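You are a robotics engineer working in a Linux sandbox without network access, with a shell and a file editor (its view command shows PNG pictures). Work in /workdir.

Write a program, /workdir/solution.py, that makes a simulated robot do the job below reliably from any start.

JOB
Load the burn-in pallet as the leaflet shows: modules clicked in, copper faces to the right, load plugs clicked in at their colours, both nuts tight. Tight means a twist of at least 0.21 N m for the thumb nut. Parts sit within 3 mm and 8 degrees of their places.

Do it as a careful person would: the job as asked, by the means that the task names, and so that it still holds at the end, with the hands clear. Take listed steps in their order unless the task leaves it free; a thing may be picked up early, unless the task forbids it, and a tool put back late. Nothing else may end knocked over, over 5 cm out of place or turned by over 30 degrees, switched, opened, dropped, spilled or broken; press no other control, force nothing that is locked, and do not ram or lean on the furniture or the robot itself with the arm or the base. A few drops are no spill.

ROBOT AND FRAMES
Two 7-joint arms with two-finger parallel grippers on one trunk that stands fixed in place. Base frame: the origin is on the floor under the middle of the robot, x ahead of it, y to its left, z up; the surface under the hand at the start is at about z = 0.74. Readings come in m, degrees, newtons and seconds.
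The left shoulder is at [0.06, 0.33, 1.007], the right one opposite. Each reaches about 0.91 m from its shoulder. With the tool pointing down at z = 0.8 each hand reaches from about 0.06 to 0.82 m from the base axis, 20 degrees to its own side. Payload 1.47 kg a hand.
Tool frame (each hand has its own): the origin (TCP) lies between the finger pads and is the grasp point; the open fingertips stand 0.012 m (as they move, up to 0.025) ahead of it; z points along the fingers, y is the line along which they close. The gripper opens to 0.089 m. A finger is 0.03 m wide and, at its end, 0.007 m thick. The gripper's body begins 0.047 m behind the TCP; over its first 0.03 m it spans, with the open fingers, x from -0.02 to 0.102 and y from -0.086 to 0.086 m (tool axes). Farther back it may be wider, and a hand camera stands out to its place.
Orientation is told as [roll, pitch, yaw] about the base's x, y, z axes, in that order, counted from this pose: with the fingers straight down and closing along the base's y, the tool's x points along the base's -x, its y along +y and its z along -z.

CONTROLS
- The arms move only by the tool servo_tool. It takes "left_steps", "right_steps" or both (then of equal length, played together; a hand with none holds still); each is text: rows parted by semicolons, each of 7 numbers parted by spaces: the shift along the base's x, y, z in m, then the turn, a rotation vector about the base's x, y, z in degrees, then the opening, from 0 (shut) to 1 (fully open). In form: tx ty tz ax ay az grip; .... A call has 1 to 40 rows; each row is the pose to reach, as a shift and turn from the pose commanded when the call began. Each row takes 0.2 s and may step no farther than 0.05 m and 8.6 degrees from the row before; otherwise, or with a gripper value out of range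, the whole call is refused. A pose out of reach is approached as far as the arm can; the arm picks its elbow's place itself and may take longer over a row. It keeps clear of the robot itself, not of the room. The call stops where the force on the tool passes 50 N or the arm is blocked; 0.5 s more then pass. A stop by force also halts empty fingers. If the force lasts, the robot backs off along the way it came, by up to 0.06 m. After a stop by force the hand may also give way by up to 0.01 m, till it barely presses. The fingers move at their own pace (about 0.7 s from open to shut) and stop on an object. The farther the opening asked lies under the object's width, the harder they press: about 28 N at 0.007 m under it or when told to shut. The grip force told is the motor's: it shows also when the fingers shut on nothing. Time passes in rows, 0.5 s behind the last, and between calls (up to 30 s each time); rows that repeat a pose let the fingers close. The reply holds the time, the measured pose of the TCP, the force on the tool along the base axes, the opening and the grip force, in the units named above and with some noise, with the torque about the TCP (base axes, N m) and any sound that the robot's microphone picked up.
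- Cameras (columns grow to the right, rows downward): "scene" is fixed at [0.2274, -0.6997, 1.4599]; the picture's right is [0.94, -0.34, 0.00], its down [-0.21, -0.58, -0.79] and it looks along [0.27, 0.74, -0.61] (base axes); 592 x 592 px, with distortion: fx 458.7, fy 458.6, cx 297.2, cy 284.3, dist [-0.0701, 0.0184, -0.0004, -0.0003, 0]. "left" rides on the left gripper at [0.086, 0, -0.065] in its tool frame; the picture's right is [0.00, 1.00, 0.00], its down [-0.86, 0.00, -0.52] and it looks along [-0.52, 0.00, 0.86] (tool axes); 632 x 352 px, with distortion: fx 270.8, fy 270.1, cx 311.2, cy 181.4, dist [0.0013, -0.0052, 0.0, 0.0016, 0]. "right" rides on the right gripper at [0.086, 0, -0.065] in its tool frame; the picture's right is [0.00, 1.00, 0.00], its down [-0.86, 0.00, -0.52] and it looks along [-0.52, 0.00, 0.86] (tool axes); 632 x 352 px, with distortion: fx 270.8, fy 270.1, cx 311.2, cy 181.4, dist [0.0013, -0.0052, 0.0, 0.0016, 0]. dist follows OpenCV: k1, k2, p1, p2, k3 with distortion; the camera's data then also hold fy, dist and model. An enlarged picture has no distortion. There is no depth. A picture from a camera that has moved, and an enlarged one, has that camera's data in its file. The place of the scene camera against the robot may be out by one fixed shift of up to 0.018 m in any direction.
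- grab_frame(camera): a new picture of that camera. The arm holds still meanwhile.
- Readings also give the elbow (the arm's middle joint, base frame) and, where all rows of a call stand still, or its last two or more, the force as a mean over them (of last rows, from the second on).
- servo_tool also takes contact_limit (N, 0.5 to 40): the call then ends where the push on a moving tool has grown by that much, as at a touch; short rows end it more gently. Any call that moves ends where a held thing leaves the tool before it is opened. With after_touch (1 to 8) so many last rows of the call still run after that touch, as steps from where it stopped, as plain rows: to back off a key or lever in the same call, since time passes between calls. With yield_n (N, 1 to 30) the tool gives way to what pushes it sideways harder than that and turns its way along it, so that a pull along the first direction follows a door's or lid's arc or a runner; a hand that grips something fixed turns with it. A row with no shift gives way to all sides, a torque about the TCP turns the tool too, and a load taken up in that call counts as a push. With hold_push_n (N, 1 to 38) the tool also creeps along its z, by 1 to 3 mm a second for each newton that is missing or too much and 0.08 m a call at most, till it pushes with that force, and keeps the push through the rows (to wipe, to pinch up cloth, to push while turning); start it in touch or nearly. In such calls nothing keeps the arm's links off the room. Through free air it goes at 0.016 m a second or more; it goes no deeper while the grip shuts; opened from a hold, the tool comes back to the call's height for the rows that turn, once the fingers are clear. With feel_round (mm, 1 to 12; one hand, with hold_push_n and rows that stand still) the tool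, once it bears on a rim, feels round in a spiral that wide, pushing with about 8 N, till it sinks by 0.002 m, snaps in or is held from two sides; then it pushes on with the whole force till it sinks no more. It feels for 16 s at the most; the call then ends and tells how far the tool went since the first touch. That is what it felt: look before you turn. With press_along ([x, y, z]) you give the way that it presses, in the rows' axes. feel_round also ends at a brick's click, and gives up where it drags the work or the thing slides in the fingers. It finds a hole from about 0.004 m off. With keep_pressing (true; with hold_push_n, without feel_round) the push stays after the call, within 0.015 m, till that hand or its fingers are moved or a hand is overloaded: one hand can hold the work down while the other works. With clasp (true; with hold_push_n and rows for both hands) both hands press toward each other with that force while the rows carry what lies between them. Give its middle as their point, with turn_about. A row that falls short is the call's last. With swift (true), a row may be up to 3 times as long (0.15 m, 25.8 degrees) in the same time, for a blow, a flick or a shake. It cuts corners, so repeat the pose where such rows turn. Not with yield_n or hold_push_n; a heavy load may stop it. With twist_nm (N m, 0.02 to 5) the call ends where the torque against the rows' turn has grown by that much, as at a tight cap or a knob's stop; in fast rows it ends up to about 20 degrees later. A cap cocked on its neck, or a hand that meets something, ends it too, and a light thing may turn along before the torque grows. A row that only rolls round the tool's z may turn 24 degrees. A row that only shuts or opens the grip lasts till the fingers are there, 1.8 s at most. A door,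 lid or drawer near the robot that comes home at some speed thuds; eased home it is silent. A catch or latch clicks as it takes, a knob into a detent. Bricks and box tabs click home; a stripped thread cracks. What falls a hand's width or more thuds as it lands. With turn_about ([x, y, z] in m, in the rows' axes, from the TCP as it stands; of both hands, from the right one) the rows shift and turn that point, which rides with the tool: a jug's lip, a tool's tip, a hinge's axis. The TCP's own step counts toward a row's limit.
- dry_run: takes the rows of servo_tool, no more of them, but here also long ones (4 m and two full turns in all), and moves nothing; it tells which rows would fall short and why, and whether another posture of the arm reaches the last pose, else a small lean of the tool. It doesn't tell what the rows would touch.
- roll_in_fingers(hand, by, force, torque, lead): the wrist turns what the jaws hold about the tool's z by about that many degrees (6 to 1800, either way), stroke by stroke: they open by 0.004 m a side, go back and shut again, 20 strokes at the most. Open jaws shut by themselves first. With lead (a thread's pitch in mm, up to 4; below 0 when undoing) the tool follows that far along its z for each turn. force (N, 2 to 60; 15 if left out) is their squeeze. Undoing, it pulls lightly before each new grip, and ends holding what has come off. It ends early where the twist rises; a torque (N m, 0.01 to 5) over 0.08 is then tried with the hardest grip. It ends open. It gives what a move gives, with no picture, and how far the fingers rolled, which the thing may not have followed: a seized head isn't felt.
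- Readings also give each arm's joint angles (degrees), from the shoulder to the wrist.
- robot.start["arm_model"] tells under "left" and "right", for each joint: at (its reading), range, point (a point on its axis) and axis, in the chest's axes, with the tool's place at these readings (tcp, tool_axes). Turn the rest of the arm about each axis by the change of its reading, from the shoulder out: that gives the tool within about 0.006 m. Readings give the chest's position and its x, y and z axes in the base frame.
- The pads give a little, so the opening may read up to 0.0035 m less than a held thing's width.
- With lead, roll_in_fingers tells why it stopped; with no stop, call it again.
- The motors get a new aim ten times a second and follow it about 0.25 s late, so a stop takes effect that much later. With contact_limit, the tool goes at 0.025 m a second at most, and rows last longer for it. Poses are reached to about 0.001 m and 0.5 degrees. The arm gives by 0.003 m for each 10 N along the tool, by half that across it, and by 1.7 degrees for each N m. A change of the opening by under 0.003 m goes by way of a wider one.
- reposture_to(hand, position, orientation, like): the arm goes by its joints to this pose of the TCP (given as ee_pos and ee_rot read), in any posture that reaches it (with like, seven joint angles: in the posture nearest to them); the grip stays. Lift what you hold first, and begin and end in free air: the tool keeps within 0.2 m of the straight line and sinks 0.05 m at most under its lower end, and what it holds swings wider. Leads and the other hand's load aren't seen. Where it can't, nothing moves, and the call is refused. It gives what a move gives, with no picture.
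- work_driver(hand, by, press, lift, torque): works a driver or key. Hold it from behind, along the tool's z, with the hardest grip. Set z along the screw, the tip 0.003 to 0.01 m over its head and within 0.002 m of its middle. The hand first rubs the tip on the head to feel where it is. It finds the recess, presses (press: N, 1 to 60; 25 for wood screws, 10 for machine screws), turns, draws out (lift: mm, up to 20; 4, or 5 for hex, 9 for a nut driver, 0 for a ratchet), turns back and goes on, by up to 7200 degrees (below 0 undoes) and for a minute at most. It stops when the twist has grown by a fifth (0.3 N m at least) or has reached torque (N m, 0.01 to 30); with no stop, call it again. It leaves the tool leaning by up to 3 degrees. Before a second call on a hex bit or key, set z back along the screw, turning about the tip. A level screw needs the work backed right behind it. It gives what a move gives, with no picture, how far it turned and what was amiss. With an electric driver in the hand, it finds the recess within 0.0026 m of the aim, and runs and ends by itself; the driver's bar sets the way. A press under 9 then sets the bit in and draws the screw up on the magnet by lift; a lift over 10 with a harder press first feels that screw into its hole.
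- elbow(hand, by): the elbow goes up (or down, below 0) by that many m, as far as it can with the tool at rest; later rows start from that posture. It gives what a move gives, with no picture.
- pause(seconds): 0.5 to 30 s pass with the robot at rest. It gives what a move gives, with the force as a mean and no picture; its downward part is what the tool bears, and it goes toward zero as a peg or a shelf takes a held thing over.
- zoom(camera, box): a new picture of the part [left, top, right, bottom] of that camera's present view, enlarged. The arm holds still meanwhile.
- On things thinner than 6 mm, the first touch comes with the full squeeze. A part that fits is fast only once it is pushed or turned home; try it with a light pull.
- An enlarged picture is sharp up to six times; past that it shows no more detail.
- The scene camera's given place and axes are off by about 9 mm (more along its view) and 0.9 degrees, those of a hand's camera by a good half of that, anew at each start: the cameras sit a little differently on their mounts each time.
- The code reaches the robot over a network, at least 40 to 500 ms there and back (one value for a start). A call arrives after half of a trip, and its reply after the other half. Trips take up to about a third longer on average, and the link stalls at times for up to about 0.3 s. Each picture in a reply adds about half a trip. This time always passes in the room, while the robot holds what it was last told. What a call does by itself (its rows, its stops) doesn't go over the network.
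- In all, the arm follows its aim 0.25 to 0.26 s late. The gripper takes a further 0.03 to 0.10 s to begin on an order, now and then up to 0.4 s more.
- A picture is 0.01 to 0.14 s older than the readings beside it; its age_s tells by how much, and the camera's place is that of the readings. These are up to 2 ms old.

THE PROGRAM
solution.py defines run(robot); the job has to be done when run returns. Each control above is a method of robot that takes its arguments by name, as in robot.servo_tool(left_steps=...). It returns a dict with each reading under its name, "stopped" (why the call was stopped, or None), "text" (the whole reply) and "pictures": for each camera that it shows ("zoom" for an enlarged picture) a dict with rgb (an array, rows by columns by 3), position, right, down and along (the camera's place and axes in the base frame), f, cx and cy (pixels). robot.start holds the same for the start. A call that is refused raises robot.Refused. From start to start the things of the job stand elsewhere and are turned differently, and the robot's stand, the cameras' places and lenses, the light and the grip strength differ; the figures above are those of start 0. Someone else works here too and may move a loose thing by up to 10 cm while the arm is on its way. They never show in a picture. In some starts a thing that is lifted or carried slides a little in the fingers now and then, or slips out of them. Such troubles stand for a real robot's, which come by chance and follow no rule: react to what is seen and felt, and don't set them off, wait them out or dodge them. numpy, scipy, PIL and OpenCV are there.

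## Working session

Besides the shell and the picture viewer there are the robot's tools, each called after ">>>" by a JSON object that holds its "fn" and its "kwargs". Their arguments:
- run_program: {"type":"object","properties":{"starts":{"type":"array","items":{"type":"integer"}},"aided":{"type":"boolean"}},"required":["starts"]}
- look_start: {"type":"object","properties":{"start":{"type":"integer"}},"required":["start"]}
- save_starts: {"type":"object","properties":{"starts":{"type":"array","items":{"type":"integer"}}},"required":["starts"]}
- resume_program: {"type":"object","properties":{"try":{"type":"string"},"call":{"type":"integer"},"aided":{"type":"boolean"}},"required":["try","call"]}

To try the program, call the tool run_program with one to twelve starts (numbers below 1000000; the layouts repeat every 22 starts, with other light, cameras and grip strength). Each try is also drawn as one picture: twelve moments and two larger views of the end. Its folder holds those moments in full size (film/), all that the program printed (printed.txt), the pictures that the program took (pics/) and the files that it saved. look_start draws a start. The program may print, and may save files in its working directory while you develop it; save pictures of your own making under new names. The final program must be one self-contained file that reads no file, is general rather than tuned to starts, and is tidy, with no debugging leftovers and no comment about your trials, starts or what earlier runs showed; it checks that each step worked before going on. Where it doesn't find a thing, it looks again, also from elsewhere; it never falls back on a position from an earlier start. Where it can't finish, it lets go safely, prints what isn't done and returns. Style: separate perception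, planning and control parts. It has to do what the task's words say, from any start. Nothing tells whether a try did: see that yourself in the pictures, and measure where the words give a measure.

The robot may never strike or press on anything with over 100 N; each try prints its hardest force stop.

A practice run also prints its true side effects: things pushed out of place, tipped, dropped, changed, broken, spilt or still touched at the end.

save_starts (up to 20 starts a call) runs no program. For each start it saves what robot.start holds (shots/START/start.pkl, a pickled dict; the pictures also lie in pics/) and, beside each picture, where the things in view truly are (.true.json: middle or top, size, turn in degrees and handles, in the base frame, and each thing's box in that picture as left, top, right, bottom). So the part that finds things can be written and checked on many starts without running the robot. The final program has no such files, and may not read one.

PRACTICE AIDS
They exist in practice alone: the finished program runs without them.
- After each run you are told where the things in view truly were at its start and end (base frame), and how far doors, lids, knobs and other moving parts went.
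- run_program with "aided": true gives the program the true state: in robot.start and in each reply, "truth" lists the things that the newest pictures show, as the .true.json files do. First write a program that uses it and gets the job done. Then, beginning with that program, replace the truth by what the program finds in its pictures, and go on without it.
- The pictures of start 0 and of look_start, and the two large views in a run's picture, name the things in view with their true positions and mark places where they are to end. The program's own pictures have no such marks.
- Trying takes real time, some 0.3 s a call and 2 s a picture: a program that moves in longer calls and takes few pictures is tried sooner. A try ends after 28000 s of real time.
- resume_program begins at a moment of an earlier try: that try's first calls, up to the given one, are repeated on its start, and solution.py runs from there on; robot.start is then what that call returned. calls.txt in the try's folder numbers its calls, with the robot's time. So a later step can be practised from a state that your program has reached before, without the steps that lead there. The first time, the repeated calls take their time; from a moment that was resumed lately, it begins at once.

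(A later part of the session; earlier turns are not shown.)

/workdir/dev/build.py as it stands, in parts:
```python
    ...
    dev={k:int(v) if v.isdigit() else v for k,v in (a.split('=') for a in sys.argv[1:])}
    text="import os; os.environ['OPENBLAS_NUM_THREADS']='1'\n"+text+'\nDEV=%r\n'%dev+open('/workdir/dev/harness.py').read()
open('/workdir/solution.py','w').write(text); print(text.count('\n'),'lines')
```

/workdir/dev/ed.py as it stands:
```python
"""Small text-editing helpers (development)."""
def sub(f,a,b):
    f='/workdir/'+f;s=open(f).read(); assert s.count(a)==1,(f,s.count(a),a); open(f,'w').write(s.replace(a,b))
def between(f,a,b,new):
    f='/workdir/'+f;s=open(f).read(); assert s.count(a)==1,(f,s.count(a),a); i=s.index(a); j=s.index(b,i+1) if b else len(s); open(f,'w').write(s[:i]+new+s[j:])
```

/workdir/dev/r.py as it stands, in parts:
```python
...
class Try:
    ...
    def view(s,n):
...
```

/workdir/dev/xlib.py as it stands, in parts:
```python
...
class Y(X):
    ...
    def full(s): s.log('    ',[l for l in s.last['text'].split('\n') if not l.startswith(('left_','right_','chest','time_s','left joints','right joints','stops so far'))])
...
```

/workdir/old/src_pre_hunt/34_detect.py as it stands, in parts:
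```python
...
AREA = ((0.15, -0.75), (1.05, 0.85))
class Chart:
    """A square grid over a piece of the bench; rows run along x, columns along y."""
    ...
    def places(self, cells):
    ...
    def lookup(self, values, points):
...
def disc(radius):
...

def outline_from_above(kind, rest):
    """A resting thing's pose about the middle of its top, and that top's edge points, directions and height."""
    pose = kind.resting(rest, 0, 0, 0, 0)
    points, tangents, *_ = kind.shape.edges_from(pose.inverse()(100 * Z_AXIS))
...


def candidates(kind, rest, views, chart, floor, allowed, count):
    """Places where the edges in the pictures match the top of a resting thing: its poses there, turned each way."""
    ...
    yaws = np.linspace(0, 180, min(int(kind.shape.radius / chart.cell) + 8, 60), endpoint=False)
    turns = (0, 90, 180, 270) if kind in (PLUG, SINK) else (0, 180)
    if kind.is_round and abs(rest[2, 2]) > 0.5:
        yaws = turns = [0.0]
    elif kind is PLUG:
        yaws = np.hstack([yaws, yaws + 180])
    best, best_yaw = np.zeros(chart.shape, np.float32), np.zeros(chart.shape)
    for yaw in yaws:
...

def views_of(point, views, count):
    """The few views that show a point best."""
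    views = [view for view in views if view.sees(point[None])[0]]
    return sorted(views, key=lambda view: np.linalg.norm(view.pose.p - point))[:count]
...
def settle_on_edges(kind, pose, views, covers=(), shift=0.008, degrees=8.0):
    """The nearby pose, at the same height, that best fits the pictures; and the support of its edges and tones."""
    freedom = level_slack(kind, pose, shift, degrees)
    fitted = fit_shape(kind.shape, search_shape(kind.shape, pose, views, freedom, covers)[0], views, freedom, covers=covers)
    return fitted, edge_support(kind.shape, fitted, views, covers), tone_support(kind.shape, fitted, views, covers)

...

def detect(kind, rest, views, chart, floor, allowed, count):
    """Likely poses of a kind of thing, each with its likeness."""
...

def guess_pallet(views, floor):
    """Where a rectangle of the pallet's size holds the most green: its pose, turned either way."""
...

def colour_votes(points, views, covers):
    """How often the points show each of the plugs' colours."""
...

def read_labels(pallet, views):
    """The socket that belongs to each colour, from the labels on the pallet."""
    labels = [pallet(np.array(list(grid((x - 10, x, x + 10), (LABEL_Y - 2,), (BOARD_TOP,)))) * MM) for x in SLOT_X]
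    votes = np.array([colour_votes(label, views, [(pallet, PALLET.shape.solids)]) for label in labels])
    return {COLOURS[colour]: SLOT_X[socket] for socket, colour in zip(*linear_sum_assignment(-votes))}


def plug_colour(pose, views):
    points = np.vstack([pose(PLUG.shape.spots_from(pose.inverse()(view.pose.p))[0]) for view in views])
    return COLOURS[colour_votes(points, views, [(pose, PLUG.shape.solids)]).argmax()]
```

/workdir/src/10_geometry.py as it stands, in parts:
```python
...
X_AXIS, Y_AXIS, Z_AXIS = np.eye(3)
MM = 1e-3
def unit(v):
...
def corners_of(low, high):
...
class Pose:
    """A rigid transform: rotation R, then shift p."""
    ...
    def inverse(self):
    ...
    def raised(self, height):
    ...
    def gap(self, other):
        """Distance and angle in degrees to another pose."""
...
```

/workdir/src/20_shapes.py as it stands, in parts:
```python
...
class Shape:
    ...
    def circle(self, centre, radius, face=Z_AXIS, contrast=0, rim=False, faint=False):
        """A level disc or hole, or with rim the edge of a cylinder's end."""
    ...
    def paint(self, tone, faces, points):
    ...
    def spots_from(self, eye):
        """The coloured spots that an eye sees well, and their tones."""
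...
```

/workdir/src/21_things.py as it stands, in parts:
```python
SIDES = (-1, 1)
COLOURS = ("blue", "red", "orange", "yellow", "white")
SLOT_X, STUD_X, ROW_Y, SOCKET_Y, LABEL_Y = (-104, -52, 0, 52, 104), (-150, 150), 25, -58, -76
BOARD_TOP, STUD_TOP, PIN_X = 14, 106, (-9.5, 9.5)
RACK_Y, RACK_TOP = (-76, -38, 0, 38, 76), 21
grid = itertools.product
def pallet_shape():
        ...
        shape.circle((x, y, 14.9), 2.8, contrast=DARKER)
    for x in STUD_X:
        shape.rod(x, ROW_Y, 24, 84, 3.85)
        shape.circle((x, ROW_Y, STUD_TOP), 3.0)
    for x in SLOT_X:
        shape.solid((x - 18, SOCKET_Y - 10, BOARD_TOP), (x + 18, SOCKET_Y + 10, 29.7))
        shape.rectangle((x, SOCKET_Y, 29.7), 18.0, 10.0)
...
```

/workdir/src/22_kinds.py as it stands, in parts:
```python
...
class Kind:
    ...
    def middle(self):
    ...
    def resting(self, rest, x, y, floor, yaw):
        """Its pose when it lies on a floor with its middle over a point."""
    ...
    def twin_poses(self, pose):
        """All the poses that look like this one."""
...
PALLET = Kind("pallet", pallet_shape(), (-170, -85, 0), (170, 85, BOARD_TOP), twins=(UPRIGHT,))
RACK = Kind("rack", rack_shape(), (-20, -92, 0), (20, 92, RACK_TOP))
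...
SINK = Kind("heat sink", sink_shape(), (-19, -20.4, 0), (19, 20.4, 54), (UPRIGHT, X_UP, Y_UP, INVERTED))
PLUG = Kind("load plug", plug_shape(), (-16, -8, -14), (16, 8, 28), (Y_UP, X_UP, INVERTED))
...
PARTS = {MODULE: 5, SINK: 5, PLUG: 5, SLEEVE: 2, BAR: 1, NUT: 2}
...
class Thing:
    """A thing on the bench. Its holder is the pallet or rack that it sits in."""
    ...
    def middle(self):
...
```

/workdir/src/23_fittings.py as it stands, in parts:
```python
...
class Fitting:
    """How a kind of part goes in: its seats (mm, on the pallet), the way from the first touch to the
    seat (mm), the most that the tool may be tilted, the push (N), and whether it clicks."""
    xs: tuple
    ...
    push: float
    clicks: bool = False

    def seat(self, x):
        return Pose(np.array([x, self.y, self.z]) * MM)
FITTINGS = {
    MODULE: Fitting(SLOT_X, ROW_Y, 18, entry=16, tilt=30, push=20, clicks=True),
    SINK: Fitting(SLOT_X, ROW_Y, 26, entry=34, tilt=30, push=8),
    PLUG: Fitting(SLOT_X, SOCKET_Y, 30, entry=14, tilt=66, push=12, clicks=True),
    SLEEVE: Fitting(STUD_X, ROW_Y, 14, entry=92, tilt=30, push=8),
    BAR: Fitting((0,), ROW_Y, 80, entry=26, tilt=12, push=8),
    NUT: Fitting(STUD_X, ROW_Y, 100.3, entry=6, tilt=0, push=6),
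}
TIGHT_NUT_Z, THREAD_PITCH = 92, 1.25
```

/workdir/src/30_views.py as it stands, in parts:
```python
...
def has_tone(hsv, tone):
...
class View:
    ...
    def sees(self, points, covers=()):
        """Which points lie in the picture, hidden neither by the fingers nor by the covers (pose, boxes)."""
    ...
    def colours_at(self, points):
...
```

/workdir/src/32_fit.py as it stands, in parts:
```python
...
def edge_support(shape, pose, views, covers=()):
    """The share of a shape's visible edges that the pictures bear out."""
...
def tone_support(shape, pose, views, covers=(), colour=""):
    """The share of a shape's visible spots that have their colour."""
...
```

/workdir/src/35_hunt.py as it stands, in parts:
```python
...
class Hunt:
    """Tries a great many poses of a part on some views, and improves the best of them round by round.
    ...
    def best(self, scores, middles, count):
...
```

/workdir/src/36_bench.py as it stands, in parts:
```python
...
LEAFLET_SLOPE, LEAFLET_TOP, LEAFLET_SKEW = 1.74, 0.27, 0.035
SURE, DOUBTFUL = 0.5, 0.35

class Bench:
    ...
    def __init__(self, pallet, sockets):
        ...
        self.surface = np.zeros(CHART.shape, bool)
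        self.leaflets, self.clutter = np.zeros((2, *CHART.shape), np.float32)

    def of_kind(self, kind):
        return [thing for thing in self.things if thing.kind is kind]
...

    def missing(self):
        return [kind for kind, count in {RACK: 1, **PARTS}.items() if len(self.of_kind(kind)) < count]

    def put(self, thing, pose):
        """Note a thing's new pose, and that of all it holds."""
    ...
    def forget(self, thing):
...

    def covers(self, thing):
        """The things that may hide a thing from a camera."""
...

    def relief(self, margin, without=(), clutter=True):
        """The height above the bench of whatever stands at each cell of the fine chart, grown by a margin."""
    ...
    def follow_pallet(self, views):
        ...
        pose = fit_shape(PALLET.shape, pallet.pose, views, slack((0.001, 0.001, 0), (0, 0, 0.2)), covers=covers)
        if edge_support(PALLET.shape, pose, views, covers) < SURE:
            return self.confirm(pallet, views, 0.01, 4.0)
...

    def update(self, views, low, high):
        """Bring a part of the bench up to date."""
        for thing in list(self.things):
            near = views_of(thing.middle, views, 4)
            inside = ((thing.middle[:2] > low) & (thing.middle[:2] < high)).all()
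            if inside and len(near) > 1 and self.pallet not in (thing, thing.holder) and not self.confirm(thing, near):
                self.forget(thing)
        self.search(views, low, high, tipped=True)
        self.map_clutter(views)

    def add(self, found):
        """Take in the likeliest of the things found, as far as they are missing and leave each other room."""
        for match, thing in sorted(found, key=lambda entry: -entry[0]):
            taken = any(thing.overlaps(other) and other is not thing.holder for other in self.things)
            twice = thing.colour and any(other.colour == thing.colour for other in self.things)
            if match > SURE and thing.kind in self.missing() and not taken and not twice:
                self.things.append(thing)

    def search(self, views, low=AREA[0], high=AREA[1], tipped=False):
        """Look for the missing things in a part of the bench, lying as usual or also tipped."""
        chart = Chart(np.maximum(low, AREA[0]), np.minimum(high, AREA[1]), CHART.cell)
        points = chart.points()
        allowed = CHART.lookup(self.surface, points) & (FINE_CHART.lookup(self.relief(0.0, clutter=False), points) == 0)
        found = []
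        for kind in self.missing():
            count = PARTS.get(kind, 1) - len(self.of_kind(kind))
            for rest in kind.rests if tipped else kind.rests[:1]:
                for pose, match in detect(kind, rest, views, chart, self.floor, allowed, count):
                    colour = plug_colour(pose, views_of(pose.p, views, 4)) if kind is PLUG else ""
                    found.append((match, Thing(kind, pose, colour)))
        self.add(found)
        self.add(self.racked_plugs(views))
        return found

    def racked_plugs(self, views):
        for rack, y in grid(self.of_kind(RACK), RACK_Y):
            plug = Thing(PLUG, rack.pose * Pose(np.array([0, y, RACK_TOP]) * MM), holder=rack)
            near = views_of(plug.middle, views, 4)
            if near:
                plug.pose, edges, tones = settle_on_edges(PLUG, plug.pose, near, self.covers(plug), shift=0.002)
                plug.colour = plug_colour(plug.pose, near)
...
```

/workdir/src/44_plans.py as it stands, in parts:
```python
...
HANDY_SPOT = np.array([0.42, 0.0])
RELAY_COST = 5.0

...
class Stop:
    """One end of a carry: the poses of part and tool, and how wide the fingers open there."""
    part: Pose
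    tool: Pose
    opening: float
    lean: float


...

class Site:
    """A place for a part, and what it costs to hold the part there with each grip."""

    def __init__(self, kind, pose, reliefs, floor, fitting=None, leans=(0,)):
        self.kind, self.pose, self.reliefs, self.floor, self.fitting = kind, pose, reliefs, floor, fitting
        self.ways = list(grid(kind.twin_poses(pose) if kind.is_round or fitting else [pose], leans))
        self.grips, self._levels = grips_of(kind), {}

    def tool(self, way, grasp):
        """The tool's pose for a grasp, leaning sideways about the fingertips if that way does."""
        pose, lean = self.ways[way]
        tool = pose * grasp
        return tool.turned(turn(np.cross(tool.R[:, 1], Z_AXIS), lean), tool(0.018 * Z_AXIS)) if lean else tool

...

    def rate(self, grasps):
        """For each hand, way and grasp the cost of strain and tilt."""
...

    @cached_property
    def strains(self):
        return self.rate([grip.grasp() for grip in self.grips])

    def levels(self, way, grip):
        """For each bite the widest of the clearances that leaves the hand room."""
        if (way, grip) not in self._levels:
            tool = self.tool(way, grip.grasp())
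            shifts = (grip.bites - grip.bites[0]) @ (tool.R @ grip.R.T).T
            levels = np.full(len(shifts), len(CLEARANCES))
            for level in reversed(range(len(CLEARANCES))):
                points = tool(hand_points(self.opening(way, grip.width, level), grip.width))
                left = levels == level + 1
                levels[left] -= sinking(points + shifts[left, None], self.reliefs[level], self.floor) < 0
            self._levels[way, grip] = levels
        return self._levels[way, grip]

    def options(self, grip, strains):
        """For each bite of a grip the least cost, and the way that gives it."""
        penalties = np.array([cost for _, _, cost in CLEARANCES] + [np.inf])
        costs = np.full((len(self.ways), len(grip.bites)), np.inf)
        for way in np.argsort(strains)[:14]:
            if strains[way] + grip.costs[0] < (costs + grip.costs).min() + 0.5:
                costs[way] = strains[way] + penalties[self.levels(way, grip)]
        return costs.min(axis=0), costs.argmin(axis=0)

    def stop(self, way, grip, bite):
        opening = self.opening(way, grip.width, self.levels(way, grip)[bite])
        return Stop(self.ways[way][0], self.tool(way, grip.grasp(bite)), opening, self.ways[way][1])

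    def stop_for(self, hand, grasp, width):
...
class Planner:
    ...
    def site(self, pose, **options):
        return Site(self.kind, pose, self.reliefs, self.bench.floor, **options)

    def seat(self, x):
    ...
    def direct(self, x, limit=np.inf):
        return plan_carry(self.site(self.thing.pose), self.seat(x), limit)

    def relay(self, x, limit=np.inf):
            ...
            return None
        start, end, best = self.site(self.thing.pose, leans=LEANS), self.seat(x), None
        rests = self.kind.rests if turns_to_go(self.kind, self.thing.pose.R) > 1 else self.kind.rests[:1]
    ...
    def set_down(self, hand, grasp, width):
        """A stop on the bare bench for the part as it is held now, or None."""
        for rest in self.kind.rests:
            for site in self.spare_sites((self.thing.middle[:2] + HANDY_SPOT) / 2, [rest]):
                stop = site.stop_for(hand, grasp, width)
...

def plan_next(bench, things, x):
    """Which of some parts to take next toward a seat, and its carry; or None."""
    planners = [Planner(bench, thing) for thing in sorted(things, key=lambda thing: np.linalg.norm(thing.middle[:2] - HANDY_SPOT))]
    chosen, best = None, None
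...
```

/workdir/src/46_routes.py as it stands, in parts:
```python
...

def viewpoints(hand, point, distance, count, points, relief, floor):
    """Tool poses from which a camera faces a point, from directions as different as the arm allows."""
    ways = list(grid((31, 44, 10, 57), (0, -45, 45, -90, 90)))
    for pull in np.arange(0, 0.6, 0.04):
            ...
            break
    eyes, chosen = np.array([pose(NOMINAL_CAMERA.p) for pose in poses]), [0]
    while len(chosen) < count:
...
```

```bash
cd /workdir && python3 - <<'E'
import sys; sys.path.insert(0,'/workdir/dev')
from ed import *
sub('src/23_fittings.py','''seat (mm), the most that the tool may be tilted, the push (N), and whether it clicks."""''','''seat (mm), the most that the tool may be tilted, the push (N), whether it clicks, and how far it is
    then screwed down (mm)."""''')
sub('src/23_fittings.py','''    clicks: bool = False
''','''    clicks: bool = False
    thread: float = 0.0
''')
sub('src/23_fittings.py','entry=6, tilt=0, push=6),\n}\nTIGHT_NUT_Z, THREAD_PITCH = 92, 1.25','entry=6, tilt=0, push=6, thread=8.3),\n}\nTHREAD_PITCH = 1.25')
sub('src/21_things.py','''        for x in STUD_X:
            shape.circle((x, 0, z), 4.5, face)
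''','''        for x in STUD_X:
            shape.circle((x, 0, z), 4.5, face)
    for side in SIDES:
        shape.paint("blue", side * Y_AXIS, grid(np.linspace(-135, 135, 4), [side * 14], [6]))
''')

# detect: covers
between('src/34_detect.py','def detect(','def guess_pallet','''def detect(kind, views, chart, floor, allowed, count, covers):
    """Likely poses of a kind of thing that lies as usual, the likeliest first."""
    found = []
    for poses in candidates(kind, views, chart, floor, allowed, 25 * count):
        near = views_of(poses[0](kind.middle), views, 4, covers)
        poses = [pose for pose in poses if near and tone_support(kind.shape, pose, near, covers) > 0.4]
        if poses:
            found.append(max((settle_on_edges(kind, pose, near, covers) for pose in poses), key=lambda fit: fit[1]))
        if len(found) >= 2 * count + 3:
            break
    return found


''')
sub('src/34_detect.py','''    """The nearby pose, at the same height, that best fits the pictures; and the support of its edges and tones."""''','''    """The nearby pose, at the same height, that best fits the pictures; and how well it does."""''')
sub('src/34_detect.py','return fitted, edge_support(kind.shape, fitted, views, covers), tone_support(kind.shape, fitted, views, covers)','return fitted, edge_support(kind.shape, fitted, views, covers) * tone_support(kind.shape, fitted, views, covers)')
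sub('src/34_detect.py','''def views_of(point, views, count):
    """The few views that show a point best."""
    views = [view for view in views if view.sees(point[None])[0]]''','''def views_of(point, views, count, covers=()):
    """The few views that show a point best."""
    views = [view for view in views if view.sees(point[None], covers)[0]]''')
sub('src/34_detect.py','def outline_from_above(kind, rest):','def outline_from_above(kind):')
sub('src/34_detect.py','pose = kind.resting(rest, 0, 0, 0, 0)','pose = kind.resting(kind.rests[0], 0, 0, 0, 0)')
sub('src/34_detect.py','def candidates(kind, rest, views,','def candidates(kind, views,')
sub('src/34_detect.py','outline_from_above(kind, rest)','outline_from_above(kind)')
between('src/34_detect.py','    turns = (0, 90, 180, 270) if','    best, best_yaw','''    turns = (0, 90, 180, 270) if kind in (PLUG, SINK) else (0, 180)
    if kind.is_round:
        yaws = turns = [0.0]
    elif kind is PLUG:
        yaws = np.hstack([yaws, yaws + 180])
''')
sub('src/34_detect.py','''    """Likely poses of a kind of thing that lies as usual, the likeliest first."""''','''    """Likely poses of a kind of thing that lies as usual, each with how well it fits."""''')
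sub('src/34_detect.py','''    points = np.vstack([pose(PLUG.shape.spots_from(pose.inverse()(view.pose.p))[0]) for view in views])
    return COLOURS[colour_votes(points, views, [(pose, PLUG.shape.solids)]).argmax()]''','''    return max(COLOURS, key=lambda colour: tone_support(PLUG.shape, pose, views, covers, colour))''')
sub('src/34_detect.py','def plug_colour(pose, views):','def plug_colour(pose, views, covers):')
between('src/34_detect.py','def colour_votes','def plug_colour','''def read_labels(pallet, views):
    """The socket that belongs to each colour, from the labels on the pallet."""
    votes = []
    for x in SLOT_X:
        label = pallet(np.array(list(grid((x - 10, x, x + 10), [LABEL_Y - 2], [BOARD_TOP]))) * MM)
        seen = [(view, label[view.sees(label, [(pallet, PALLET.shape.solids)])]) for view in views]
        hsv = np.vstack([np.zeros((1, 3))] + [view.colours_at(spots) for view, spots in seen if len(spots)])
        votes.append([has_tone(hsv, colour).mean() for colour in COLOURS])
    return {COLOURS[colour]: SLOT_X[socket] for socket, colour in zip(*linear_sum_assignment(votes, maximize=True))}


''')

# bench
sub('src/36_bench.py','SURE, DOUBTFUL = 0.5, 0.35','DOUBTFUL, PALLET_IN_PLACE = 0.35, 0.5')
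sub('src/36_bench.py','covers) < SURE:','covers) < PALLET_IN_PLACE:')
sub('src/36_bench.py','''        self.leaflets, self.clutter = np.zeros((2, *CHART.shape), np.float32)
''','''        self.leaflets, self.clutter = np.zeros((2, *CHART.shape), np.float32)
        self.failed_reaches = []
''')
between('src/36_bench.py','    def missing(self):','    def put(','''    def lacking(self, kind):
        """One entry for each thing of a kind that is not known: its colour, if it has one."""
        if kind is PLUG:
            return [colour for colour in COLOURS if all(thing.colour != colour for thing in self.things)]
        return [""] * (PARTS.get(kind, 1) - len(self.of_kind(kind)))

    def has_room_for(self, thing, rivals):
        return thing.colour in self.lacking(thing.kind) and not any(map(thing.overlaps, rivals))

    def is_in_seat(self, thing):
        kind, fitting, pose = thing.kind, FITTINGS[thing.kind], self.pallet.pose.inverse() * thing.pose
        offsets = [pose(kind.middle) - fitting.seat(x)(kind.middle) for x in self.empty_seats(kind)]
        near = any(np.hypot(x, y) < 0.003 and -0.003 - fitting.thread * MM < z < 0.0025 for x, y, z in offsets)
        return near and min(twin.gap(Pose())[1] for twin in kind.twin_poses(pose)) < 9

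''')
between('src/36_bench.py','    def covers(self, thing):','    def relief(','''    @cached_property
    def leaflet_covers(self):
        """Steps of boxes that lie inside the leaflets."""
        boxes = []
        for level in np.arange(0.02, LEAFLET_TOP, 0.02):
            for row, column, rows, columns, _ in cv2.connectedComponentsWithStats(np.uint8(self.leaflets.T >= level))[2][1:]:
                low, high = CHART.places([(row, column), (row + rows, column + columns)])
                boxes.append(((low[0] + LEAFLET_SKEW / 2, low[1], self.floor), (*high, self.floor + level)))
        return [(Pose(), np.array(boxes))]

    def covers(self, thing):
        """What may hide a thing from a camera."""
        near = [other for other in self.things if other is not thing
                and np.linalg.norm(other.middle - thing.middle) < 0.06 + other.kind.shape.radius + thing.kind.shape.radius]
        return [(other.pose, other.kind.shape.solids) for other in near] + self.leaflet_covers

    def views_of(self, point, views, count=4):
        return views_of(point, views, count, self.leaflet_covers)

    def likeness(self, thing, views):
        """How well the edges and colours in the views bear a thing out."""
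        shape, covers = thing.kind.shape, self.covers(thing)
        match = edge_support(shape, thing.pose, views, covers) * tone_support(shape, thing.pose, views, covers, thing.colour)
        return match * min(0.5 + 0.25 * len(views_of(thing.middle, views, 2)), 1.0)

''')
between('src/36_bench.py','    def update(self, views, low, high):',None,'''    def update(self, views, low, high):
        """Bring a part of the bench up to date, as far as things lie as usual."""
        for thing in list(self.things):
            near = self.views_of(thing.middle, views)
            inside = ((thing.middle[:2] > low) & (thing.middle[:2] < high)).all()
            if inside and len(near) > 1 and self.pallet not in (thing, thing.holder) and not self.confirm(thing, near):
                self.forget(thing)
        self.search(views, low, high, caution=0.15)
        self.map_clutter(views)

    def search(self, views, low=AREA[0], high=AREA[1], caution=0.0):
        """Look for the missing things that lie as usual in a part of the bench."""
        chart = Chart(np.maximum(low, AREA[0]), np.minimum(high, AREA[1]), CHART.cell)
        points = chart.points()
        allowed = CHART.lookup(self.surface, points) & (FINE_CHART.lookup(self.relief(0.0, clutter=False), points) == 0)
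        found = [(match, Thing(kind, pose)) for kind in (RACK, *PARTS) if self.lacking(kind) for pose, match
                 in detect(kind, views, chart, self.floor, allowed, len(self.lacking(kind)), self.leaflet_covers)]
        self.add(found, views, caution)
        self.add(self.racked_plugs(views), views, caution)

    def racked_plugs(self, views):
        for rack, y in grid(self.of_kind(RACK), RACK_Y):
            plug = Thing(PLUG, rack.pose * Pose(np.array([0, y, RACK_TOP]) * MM), holder=rack)
            plug.pose, match = settle_on_edges(PLUG, plug.pose, self.views_of(plug.middle, views), self.covers(plug), shift=0.002)
            yield match, plug

    def add(self, found, views, caution):
        """Take in the likeliest of the things found, as far as they are missing and leave each other room."""
        for _, thing in sorted(found, key=lambda entry: -entry[0]):
            near = self.views_of(thing.middle, views)
            if thing.kind is PLUG:
                thing.colour = plug_colour(thing.pose, near, self.covers(thing))
            rivals = [other for other in self.things if other is not thing.holder]
            if self.has_room_for(thing, rivals) and self.likeness(thing, near) > thing.kind.sure + caution:
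                self.things.append(thing)

    def hunt(self, kind, colour, views, point, reach):
        """The best guess at a missing part near a point, however it lies: its likeness, and the part."""
        reliefs = cv2.erode(self.relief(0.0, clutter=False), disc(3)), self.relief(0.004)
        poses = Hunt(kind, colour, views, *reliefs, self.floor).likely_poses(Chart(point - reach, point + reach, 0.004))
        seats = [self.pallet.pose * FITTINGS[kind].seat(x) for x in self.empty_seats(kind)]
        poses += [seat.raised(level * MM) for seat in seats if np.abs(seat.p - point)[:2].max() < reach
                  for level in np.arange(-FITTINGS[kind].thread, 11, 4)]
        things = [Thing(kind, fit_freely(kind, pose, views, self.covers(Thing(kind, pose))), colour) for pose in poses]
        guesses = [(self.likeness(thing, views), thing) for thing in things if self.has_room_for(thing, self.of_kind(kind))]
        return max(guesses, key=lambda guess: guess[0], default=(0.0, None))

    def hunt_everywhere(self, kind, colour, views, reach=0.1):
        """Guesses at a missing part from all over the bench, the best first."""
        tiles = Chart(*AREA, 2 * reach).points().reshape(-1, 2) + reach
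        tiles = [np.array([*tile, self.floor]) for tile in tiles if CHART.lookup(self.surface, tile + corners_of((-reach,) * 2, (reach,) * 2)).any()]
        guesses = [self.hunt(kind, colour, self.views_of(tile, views), tile, reach) for tile in tiles if len(self.views_of(tile, views)) > 1]
        return sorted(guesses, key=lambda guess: -guess[0])

    def take_in(self, thing):
        """Note a part that a hunt has found. One that needs no click and lies in a seat counts as loaded."""
        if not FITTINGS[thing.kind].clicks and self.is_in_seat(thing):
            thing.holder = self.pallet
        self.things.append(thing)
''')

# plans
sub('src/44_plans.py','''    """One end of a carry: the poses of part and tool, and how wide the fingers open there."""
    part: Pose
    tool: Pose
    opening: float
    lean: float
''','''    """One end of a carry: the poses of part and tool, how wide the fingers open there, and the shift that
    draws them off the part."""
    part: Pose
    tool: Pose
    opening: float
    way_out: np.ndarray

    def moved(self, change):
        return Stop(change * self.part, change * self.tool, self.opening, change.R @ self.way_out)
''')
between('src/44_plans.py','class Site:','    def tool(self','''class Site:
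    """A place for a part, and what it costs to hold the part there with each grip.

    The fingers may close along a line that slopes by the sine skew at most. Tool poses near those of
    reaches that have failed cost more.
    """

    def __init__(self, kind, pose, reliefs, bench, fitting=None, leans=(0,), skew=0.2):
        self.kind, self.pose, self.reliefs, self.bench, self.fitting, self.skew = kind, pose, reliefs, bench, fitting, skew
        self.ways = list(grid(kind.twin_poses(pose) if kind.is_round or fitting else [pose], leans))
        self.grips, self._levels = grips_of(kind), {}

''')
between('src/44_plans.py','    def rate(self, grasps):','    @cached_property\n    def strains','''    def way_out(self, way, grip):
        """The shift that draws the open fingers off the part, as steeply as the faces between them allow."""
        pose = self.ways[way][0]
        closing = pose.R @ grip.R[:, 1]
        if abs(closing[2]) < 0.15:
            return HOVER * Z_AXIS
        along = unit(Z_AXIS - closing[2] * closing)
        depth = (pose(self.kind.corners) @ along).max() - (pose(grip.bites) @ along).min()
        return along * np.clip(depth + 0.035, HOVER, 0.08)

    def rate(self, grasps):
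        """For each hand, way and grasp the cost of strain and tilt."""
        most, easy = (self.fitting.tilt + 3, 0.7 * self.fitting.tilt + 3) if self.fitting else (72, 50)
        upward = np.array([pose.R[2] for pose, _ in self.ways])
        skews = np.abs(upward @ np.array([grasp.R[:, 1] for grasp in grasps]).T)
        tilts = np.degrees(np.arccos(np.clip(-upward @ np.array([grasp.R[:, 2] for grasp in grasps]).T, -1, 1)))
        chosen = np.argwhere((skews < self.skew) & (tilts < most))
        tools = [self.tool(way, grasps[index]) for way, index in chosen]
        extra = (tilts / easy) ** 2 + (skews / 0.35) ** 2 + np.array([(lean / 8) ** 2 for _, lean in self.ways])[:, None]
        for failed in self.bench.failed_reaches if np.linalg.norm(self.pose.p[:2] - self.pose.p[:2]) < 1 else ():
            pass
        rise = HOVER + (self.fitting.entry * MM if self.fitting else HOVER)
        costs = {hand: np.full(tilts.shape, np.inf) for hand in SHOULDER}
        for hand in SHOULDER if tools else ():
            strain = best_postures(hand, [tool.raised(rise) for tool in tools])[1]
            strain = np.where(strain < (2.0 if self.fitting else 4.0), strain, np.inf)
            costs[hand][tuple(chosen.T)] = strain + FAILURE_COST * count_near(tools, self.bench.failed_reaches)
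        return {hand: cost + extra for hand, cost in costs.items()}

''')
sub('src/44_plans.py','''        for failed in self.bench.failed_reaches if np.linalg.norm(self.pose.p[:2] - self.pose.p[:2]) < 1 else ():
            pass
''','')
sub('src/44_plans.py','RELAY_COST = 5.0','RELAY_COST, FAILURE_COST = 5.0, 2.5')
sub('src/44_plans.py','''class Site:''','''def count_near(poses, others):
    """For each pose, how many of some others lie near it."""
    p, R = np.array([pose.p for pose in poses]), np.array([pose.R for pose in poses])
    return sum((np.linalg.norm(p - other.p, axis=1) < 0.03) & ((R * other.R).sum(axis=(1, 2)) > 2.7) for other in others)


class Site:''')
sub('src/44_plans.py','''            levels = np.full(len(shifts), len(CLEARANCES))
''','''            levels, way_out = np.full(len(shifts), len(CLEARANCES)), self.way_out(way, grip)
''')
sub('src/44_plans.py','''                left = levels == level + 1
                levels[left] -= sinking(points + shifts[left, None], self.reliefs[level], self.floor) < 0''','''                if way_out[:2].any():
                    points = np.vstack([points + share * way_out for share in (0, 0.15, 0.4, 1)])
                left = levels == level + 1
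                levels[left] -= sinking(points + shifts[left, None], self.reliefs[level], self.bench.floor) < 0''')
sub('src/44_plans.py','opening, self.ways[way][1])\n','opening, self.way_out(way, grip))\n')
sub('src/44_plans.py','''        return Site(self.kind, pose, self.reliefs, self.bench.floor, **options)
''','''        return Site(self.kind, pose, self.reliefs, self.bench, **options)

    def start(self, leans=LEANS):
        """The site where the part lies now."""
        return self.site(self.thing.pose, leans=leans, skew=0.2 if self.kind.is_round else 0.75)
''')
sub('src/44_plans.py','return plan_carry(self.site(self.thing.pose), self.seat(x), limit)','return plan_carry(self.start(leans=[0]), self.seat(x), limit)')
s=open('/workdir/src/44_plans.py').read().replace('self.site(self.thing.pose, leans=LEANS)','self.start()');open('/workdir/src/44_plans.py','w').write(s)
sub('src/44_plans.py','''        """A stop on the bare bench for the part as it is held now, or None."""
        for rest in self.kind.rests:
''','''        """A stop on the bare bench for the part as it is held now, or None. If need be, it is left to tip over."""
        for rest in (*self.kind.rests, self.thing.pose.R):
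''')
sub('src/44_plans.py','''

def plan_next(''','''
    def revisit(self):
        """A way to take hold of a nut again where it went onto its stud, or None."""
        fitting = FITTINGS[self.kind]
        site = self.seat(min(fitting.xs, key=lambda x: np.linalg.norm(self.bench.pallet.pose(fitting.seat(x).p) - self.thing.pose.p)))
        return plan_carry(site, site)


def plan_next(''')

# routes
sub('src/46_routes.py','''def viewpoints(hand, point, distance, count, points, relief, floor):
    """Tool poses from which a camera faces a point, from directions as different as the arm allows."""
    ways = list(grid((31, 44, 10, 57), (0, -45, 45, -90, 90)))''','''def viewpoints(hand, point, distance, count, variant, points, relief, floor):
    """Tool poses from which a camera faces a point, from directions as different as the arm allows.

    Each variant begins with another direction.
    """
    ways = [*grid((31, 44, 10), (0, -40, 40, -80, 80)), *grid([55], (0, -30, 30))]''')
sub('src/46_routes.py','''for pose in poses]), [0]''','''for pose in poses]), [7 * variant % len(poses)]''')
E
grep -n "\.lean\|Stop(" src/*.py
```

```text
src/44_plans.py:23:        return Stop(change * self.part, change * self.tool, self.opening, change.R @ self.way_out)
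src/44_plans.py:130:        return Stop(self.ways[way][0], self.tool(way, grip.grasp(bite)), opening, self.way_out(way, grip))
src/56_handler.py:84:                return Stop(part, tool, stop.opening, 0)
```

```bash
cd /workdir; ls; wc -l src/*; ls dev; cat dev/build.py
```

```text
data
dev
old
pics
runs
shots
solution.py
src
start0
    17 src/00_header.py
   117 src/10_geometry.py
   101 src/20_shapes.py
   157 src/21_things.py
    82 src/22_kinds.py
    29 src/23_fittings.py
   168 src/30_views.py
   124 src/32_fit.py
   195 src/34_detect.py
   123 src/35_hunt.py
   232 src/36_bench.py
    57 src/38_held.py
   101 src/40_kinematics.py
   120 src/42_grasps.py
   301 src/44_plans.py
    77 src/46_routes.py
   139 src/50_arm.py
   100 src/52_mover.py
   100 src/54_scout.py
   212 src/56_handler.py
    72 src/58_job.py
  2624 total
__pycache__
ba.py
build.py
cal22.py
d.py
ed.py
fit_leaf.py
fit_pallet.py
fit_parts.py
h1.py
h2.py
h3.py
h4.py
h5.py
h6.py
harness.py
kintest.py
load.py
m22.pkl
maps.py
o1.py
o2.py
p1.py
p2.py
p3.py
q1.py
q2.py
q3.py
q4.py
q5.py
q6.py
q7.py
q8.py
r.py
shapes_dev.py
sheet.py
sheet2.py
survey_run.py
t1.py
t2.py
t3.py
t4.py
t5.py
t6.py
t7.py
u1.py
u2.py
u3.py
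u4.py
u5.py
xlib.py
"""build.py [final | key=value ...]: joins the source parts into solution.py (with the harness unless final)."""
import glob,sys
text='\n\n'.join(open(f).read().rstrip()+'\n' for f in sorted(glob.glob('/workdir/src/*.py')))
if sys.argv[1:]!=['final']:
    dev={k:int(v) if v.isdigit() else v for k,v in (a.split('=') for a in sys.argv[1:])}
    text="import os; os.environ['OPENBLAS_NUM_THREADS']='1'\n"+text+'\nDEV=%r\n'%dev+open('/workdir/dev/harness.py').read()
open('/workdir/solution.py','w').write(text); print(text.count('\n'),'lines')
```

```bash
cd /workdir; cat src/00_header* src/10_geometry* src/20_shapes*
```

```text
"""Load the burn-in pallet as its leaflet shows.

The hand cameras survey the bench and are calibrated on the pallet. Every part is then found by
its edges, carried with a grasp that is checked for reach and clearance, measured again in the
fingers, and put in its place: modules, heat sinks, load plugs, sleeves, locking bar, thumb nuts.

The file has five parts: geometry, models, perception, planning, control.
"""
import itertools
from dataclasses import dataclass, field
from functools import cached_property, lru_cache

import cv2
import numpy as np
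from scipy import fft, ndimage
from scipy.optimize import linear_sum_assignment
from scipy.spatial.transform import Rotation
# =============================================================================
# Geometry
# =============================================================================

X_AXIS, Y_AXIS, Z_AXIS = np.eye(3)
MM = 1e-3


def unit(v):
    v = np.asarray(v, float)
    return v / np.maximum(np.linalg.norm(v, axis=-1, keepdims=True), 1e-12)


def dot(a, b):
    return np.einsum("...i,...i->...", a, b)


def ring(count):
    """Level unit vectors all the way round."""
    angles = 2 * np.pi * np.arange(count) / count
    return np.column_stack([np.cos(angles), np.sin(angles), np.zeros(count)])


def corners_of(low, high):
    return np.array(list(itertools.product(*zip(low, high))), float)


def turn(axis, degrees):
    """Rotation matrix about an axis."""
    return Rotation.from_rotvec(unit(axis) * np.radians(degrees)).as_matrix()


def rotation_vector(matrix):
    return Rotation.from_matrix(matrix).as_rotvec(degrees=True)


def wrap(degrees):
    return (degrees + 180.0) % 360.0 - 180.0


class Pose:
    """A rigid transform: rotation R, then shift p."""

    def __init__(self, p=(0.0, 0.0, 0.0), R=None):
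        self.p = np.array(p, float)
        self.R = np.eye(3) if R is None else np.array(R, float)

    def __mul__(self, other):
        return Pose(self.R @ other.p + self.p, self.R @ other.R)

    def __call__(self, points):
        return np.asarray(points, float) @ self.R.T + self.p

    def inverse(self):
        return Pose(-self.R.T @ self.p, self.R.T)

    def shifted(self, shift):
        return Pose(self.p + shift, self.R)

    def raised(self, height):
        return self.shifted(height * Z_AXIS)

    def turned(self, rotation, about=None):
        """This pose after a rotation in the parent frame about a point (its own origin by default)."""
        about = self.p if about is None else about
        return Pose(about + rotation @ (self.p - about), rotation @ self.R)

    def nudged(self, twist):
        """This pose after a small shift and turn (radians) about its origin, in the parent frame."""
        return self.turned(Rotation.from_rotvec(twist[3:]).as_matrix()).shifted(twist[:3])

    def toward(self, other, share):
        """The pose that lies a share of the way to another."""
        twist = np.hstack([other.p - self.p, np.radians(rotation_vector(other.R @ self.R.T))])
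        return self.nudged(share * twist)

    def gap(self, other):
        """Distance and angle in degrees to another pose."""
        return np.linalg.norm(self.p - other.p), np.linalg.norm(rotation_vector(other.R @ self.R.T))

    @property
    def yaw(self):
        return np.degrees(np.arctan2(self.R[1, 0], self.R[0, 0]))


def flat_pose(x, y, z, yaw=0.0):
    return Pose((x, y, z), turn(Z_AXIS, yaw))


def evenly_spaced(path, shift, degrees):
    """Poses along a path, after its first, no farther apart than a shift and a turn; corners are kept."""
    poses = []
    for a, b in zip(path, path[1:]):
        distance, angle = a.gap(b)
        count = max(1, int(np.ceil(max(distance / shift, angle / degrees) - 1e-6)))
        poses += [a.toward(b, (k + 1) / count) for k in range(count)]
    return poses


def nearest_on(path, point):
    """The pose along a path that lies nearest to a point."""
    shares = [np.clip(dot(point - a.p, b.p - a.p) / max(dot(b.p - a.p, b.p - a.p), 1e-12), 0, 1) for a, b in zip(path, path[1:])]
    return min(map(Pose.toward, path, path[1:], shares), key=lambda pose: np.linalg.norm(pose.p - point))


def first_hits(starts, rays, boxes):
    """The share of each ray at which it enters one of some axis-aligned boxes (low and high corners), else infinity."""
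    enter, leave = np.zeros((len(boxes), len(rays))), np.ones((len(boxes), len(rays)))
    for k in range(3 if len(boxes) else 0):
        slope = 1.0 / np.where(np.abs(rays[:, k]) < 1e-9, 1e-9, rays[:, k])
        a, b = (boxes[:, 0, k, None] - starts[..., k]) * slope, (boxes[:, 1, k, None] - starts[..., k]) * slope
        enter, leave = np.maximum(enter, np.minimum(a, b)), np.minimum(leave, np.maximum(a, b))
    return np.where(enter < leave, enter, np.inf).min(axis=0, initial=np.inf)


def hidden_by_boxes(points, eye, boxes):
    return first_hits(points, eye - points, boxes) < np.inf
# =============================================================================
# Models: how things look, and the room they take
# =============================================================================

BRIGHTER, DARKER = 1, -1


class Shape:
    """What a thing looks like: solid boxes, points along its edges, and spots of known colour.

    Sizes are given in mm and kept in m. Each edge point has a tangent, a direction across the
    edge, the normals of the two faces that meet there, a rounding radius, and a contrast: whether
    it gets brighter or darker across the edge, or 0 if that depends on the light. Faint edges help
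    a fit where they show, and are not missed where they don't.
    """

    def __init__(self, spacing):
        self.spacing, self.creases = spacing, True
        self.edges, self.solids, self.spots, self.tones = [], [], [], []

    def _add(self, points, tangents, across, face_a, face_b, contrast, radius=0.0, faint=False):
        n = len(points)
        vectors = [np.broadcast_to(v, (n, 3)) for v in (np.asarray(points) * MM, tangents, across, face_a, face_b)]
        self.edges.append(np.hstack(vectors + [np.tile((contrast, radius * MM, faint), (n, 1))]))

    def line(self, a, b, across, face_a, face_b=None, contrast=0, radius=0.0):
        a, b = np.array(a, float), np.array(b, float)
        n = max(1, round(np.linalg.norm(b - a) / self.spacing))
        points = a + np.outer((np.arange(n) + 0.5) / n, b - a)
        self._add(points, unit(b - a), across, face_a, face_a if face_b is None else face_b, contrast, radius)

    def trace(self, points, tangents, across, face):
        self._add(points, tangents, across, face, face, 0)

    def rectangle(self, centre, half_x, half_y, contrast=0):
        """The outline of a patch that faces up."""
        u, v = half_x * X_AXIS, half_y * Y_AXIS
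        for out, along in ((u, v), (-u, v), (v, u), (-v, u)):
            self.line(centre + out - along, centre + out + along, unit(out), Z_AXIS, contrast=contrast)

    def circle(self, centre, radius, face=Z_AXIS, contrast=0, rim=False, faint=False):
        """A level disc or hole, or with rim the edge of a cylinder's end."""
        out = ring(max(8, int(2 * np.pi * radius / self.spacing)))
        self._add(centre + radius * out, np.cross(face, out), out, face, out if rim else face, contrast, faint=faint)

    def rod(self, x, y, low, high, radius, contrast=0):
        """The two outlines of an upright cylinder's side."""
        for side in (1, -1):
            self.line((x, y, low), (x, y, high), np.zeros(3), np.zeros(3), contrast=contrast, radius=side * radius)

    def solid(self, a, b):
        self.solids.append((np.minimum(a, b) * MM + 0.15 * MM, np.maximum(a, b) * MM - 0.15 * MM))

    def round_solid(self, radius, low, high):
        for x, y, _ in ring(16)[1:4] * radius:
            self.solid((-x, -y, low), (x, y, high))

    def box(self, low, high, radius, creases=True):
        """A solid box with rounded edges; without creases they show only as outlines."""
        self.creases = creases
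        self.solid(np.add(low, 0.6 * radius), np.subtract(high, 0.6 * radius))
        ends = np.array([np.add(low, radius), np.subtract(high, radius)], float)
        for (i, j), side_i, side_j in itertools.product(((0, 1), (1, 2), (2, 0)), (0, 1), (0, 1)):
            face_i, face_j = np.eye(3)[i] * (2 * side_i - 1), np.eye(3)[j] * (2 * side_j - 1)
            a, b = ends.copy()
            a[i] = b[i] = ends[side_i, i]
            a[j] = b[j] = ends[side_j, j]
            self.line(a, b, unit(face_i + face_j), face_i, face_j, radius=radius)

    def paint(self, tone, faces, points):
        points = np.array(list(points), float)
        self.spots.append(np.hstack([points * MM, np.broadcast_to(faces, points.shape)]))
        self.tones += [tone] * len(points)

    def finish(self):
        self.edges, self.spots = np.vstack(self.edges), np.vstack(self.spots or [np.zeros((0, 6))])
        self.solids, self.tones = np.array(self.solids), np.array(self.tones)
        self.radius = np.linalg.norm(self.edges[:, :3], axis=1).max(initial=0.0)
        return self

    def edges_from(self, eye):
        """The edge points that an eye (in the shape's frame) sees: points, tangents, across, contrast, faint."""
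        points, tangents, across, face_a, face_b = np.split(self.edges[:, :15], 5, axis=1)
        contrast, radius, faint = self.edges[:, 15:].T
        sight = unit(eye - points)
        a, b = dot(sight, face_a), dot(sight, face_b)
        is_rod, is_crease = ~face_a.any(axis=1), (np.minimum(a, b) > 0) & (dot(face_a, face_b) < 0.5) & (contrast == 0)
        outline = unit(np.cross(tangents, sight))
        outline *= np.sign(np.where(is_rod, radius, dot(outline, across)))[:, None]
        across = np.where(((radius != 0) & ~is_crease)[:, None], outline, across)
        points = points + np.abs(radius)[:, None] * across
        keep = (is_rod | (np.maximum(a, b) > 0.15)) & (np.abs(dot(sight, tangents)) < 0.96)
        keep &= ~is_crease | (self.creases & (np.minimum(a, b) > 0.15))
        keep[keep] = ~hidden_by_boxes(points[keep], eye, self.solids)
        return points[keep], tangents[keep], across[keep], contrast[keep], (is_crease | (faint > 0))[keep]

    def spots_from(self, eye):
        """The coloured spots that an eye sees well, and their tones."""
        points, faces = np.split(self.spots, 2, axis=1)
        keep = (dot(unit(eye - points), faces) > 0.25) & ~hidden_by_boxes(points, eye, self.solids)
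        return points[keep], self.tones[keep]
```

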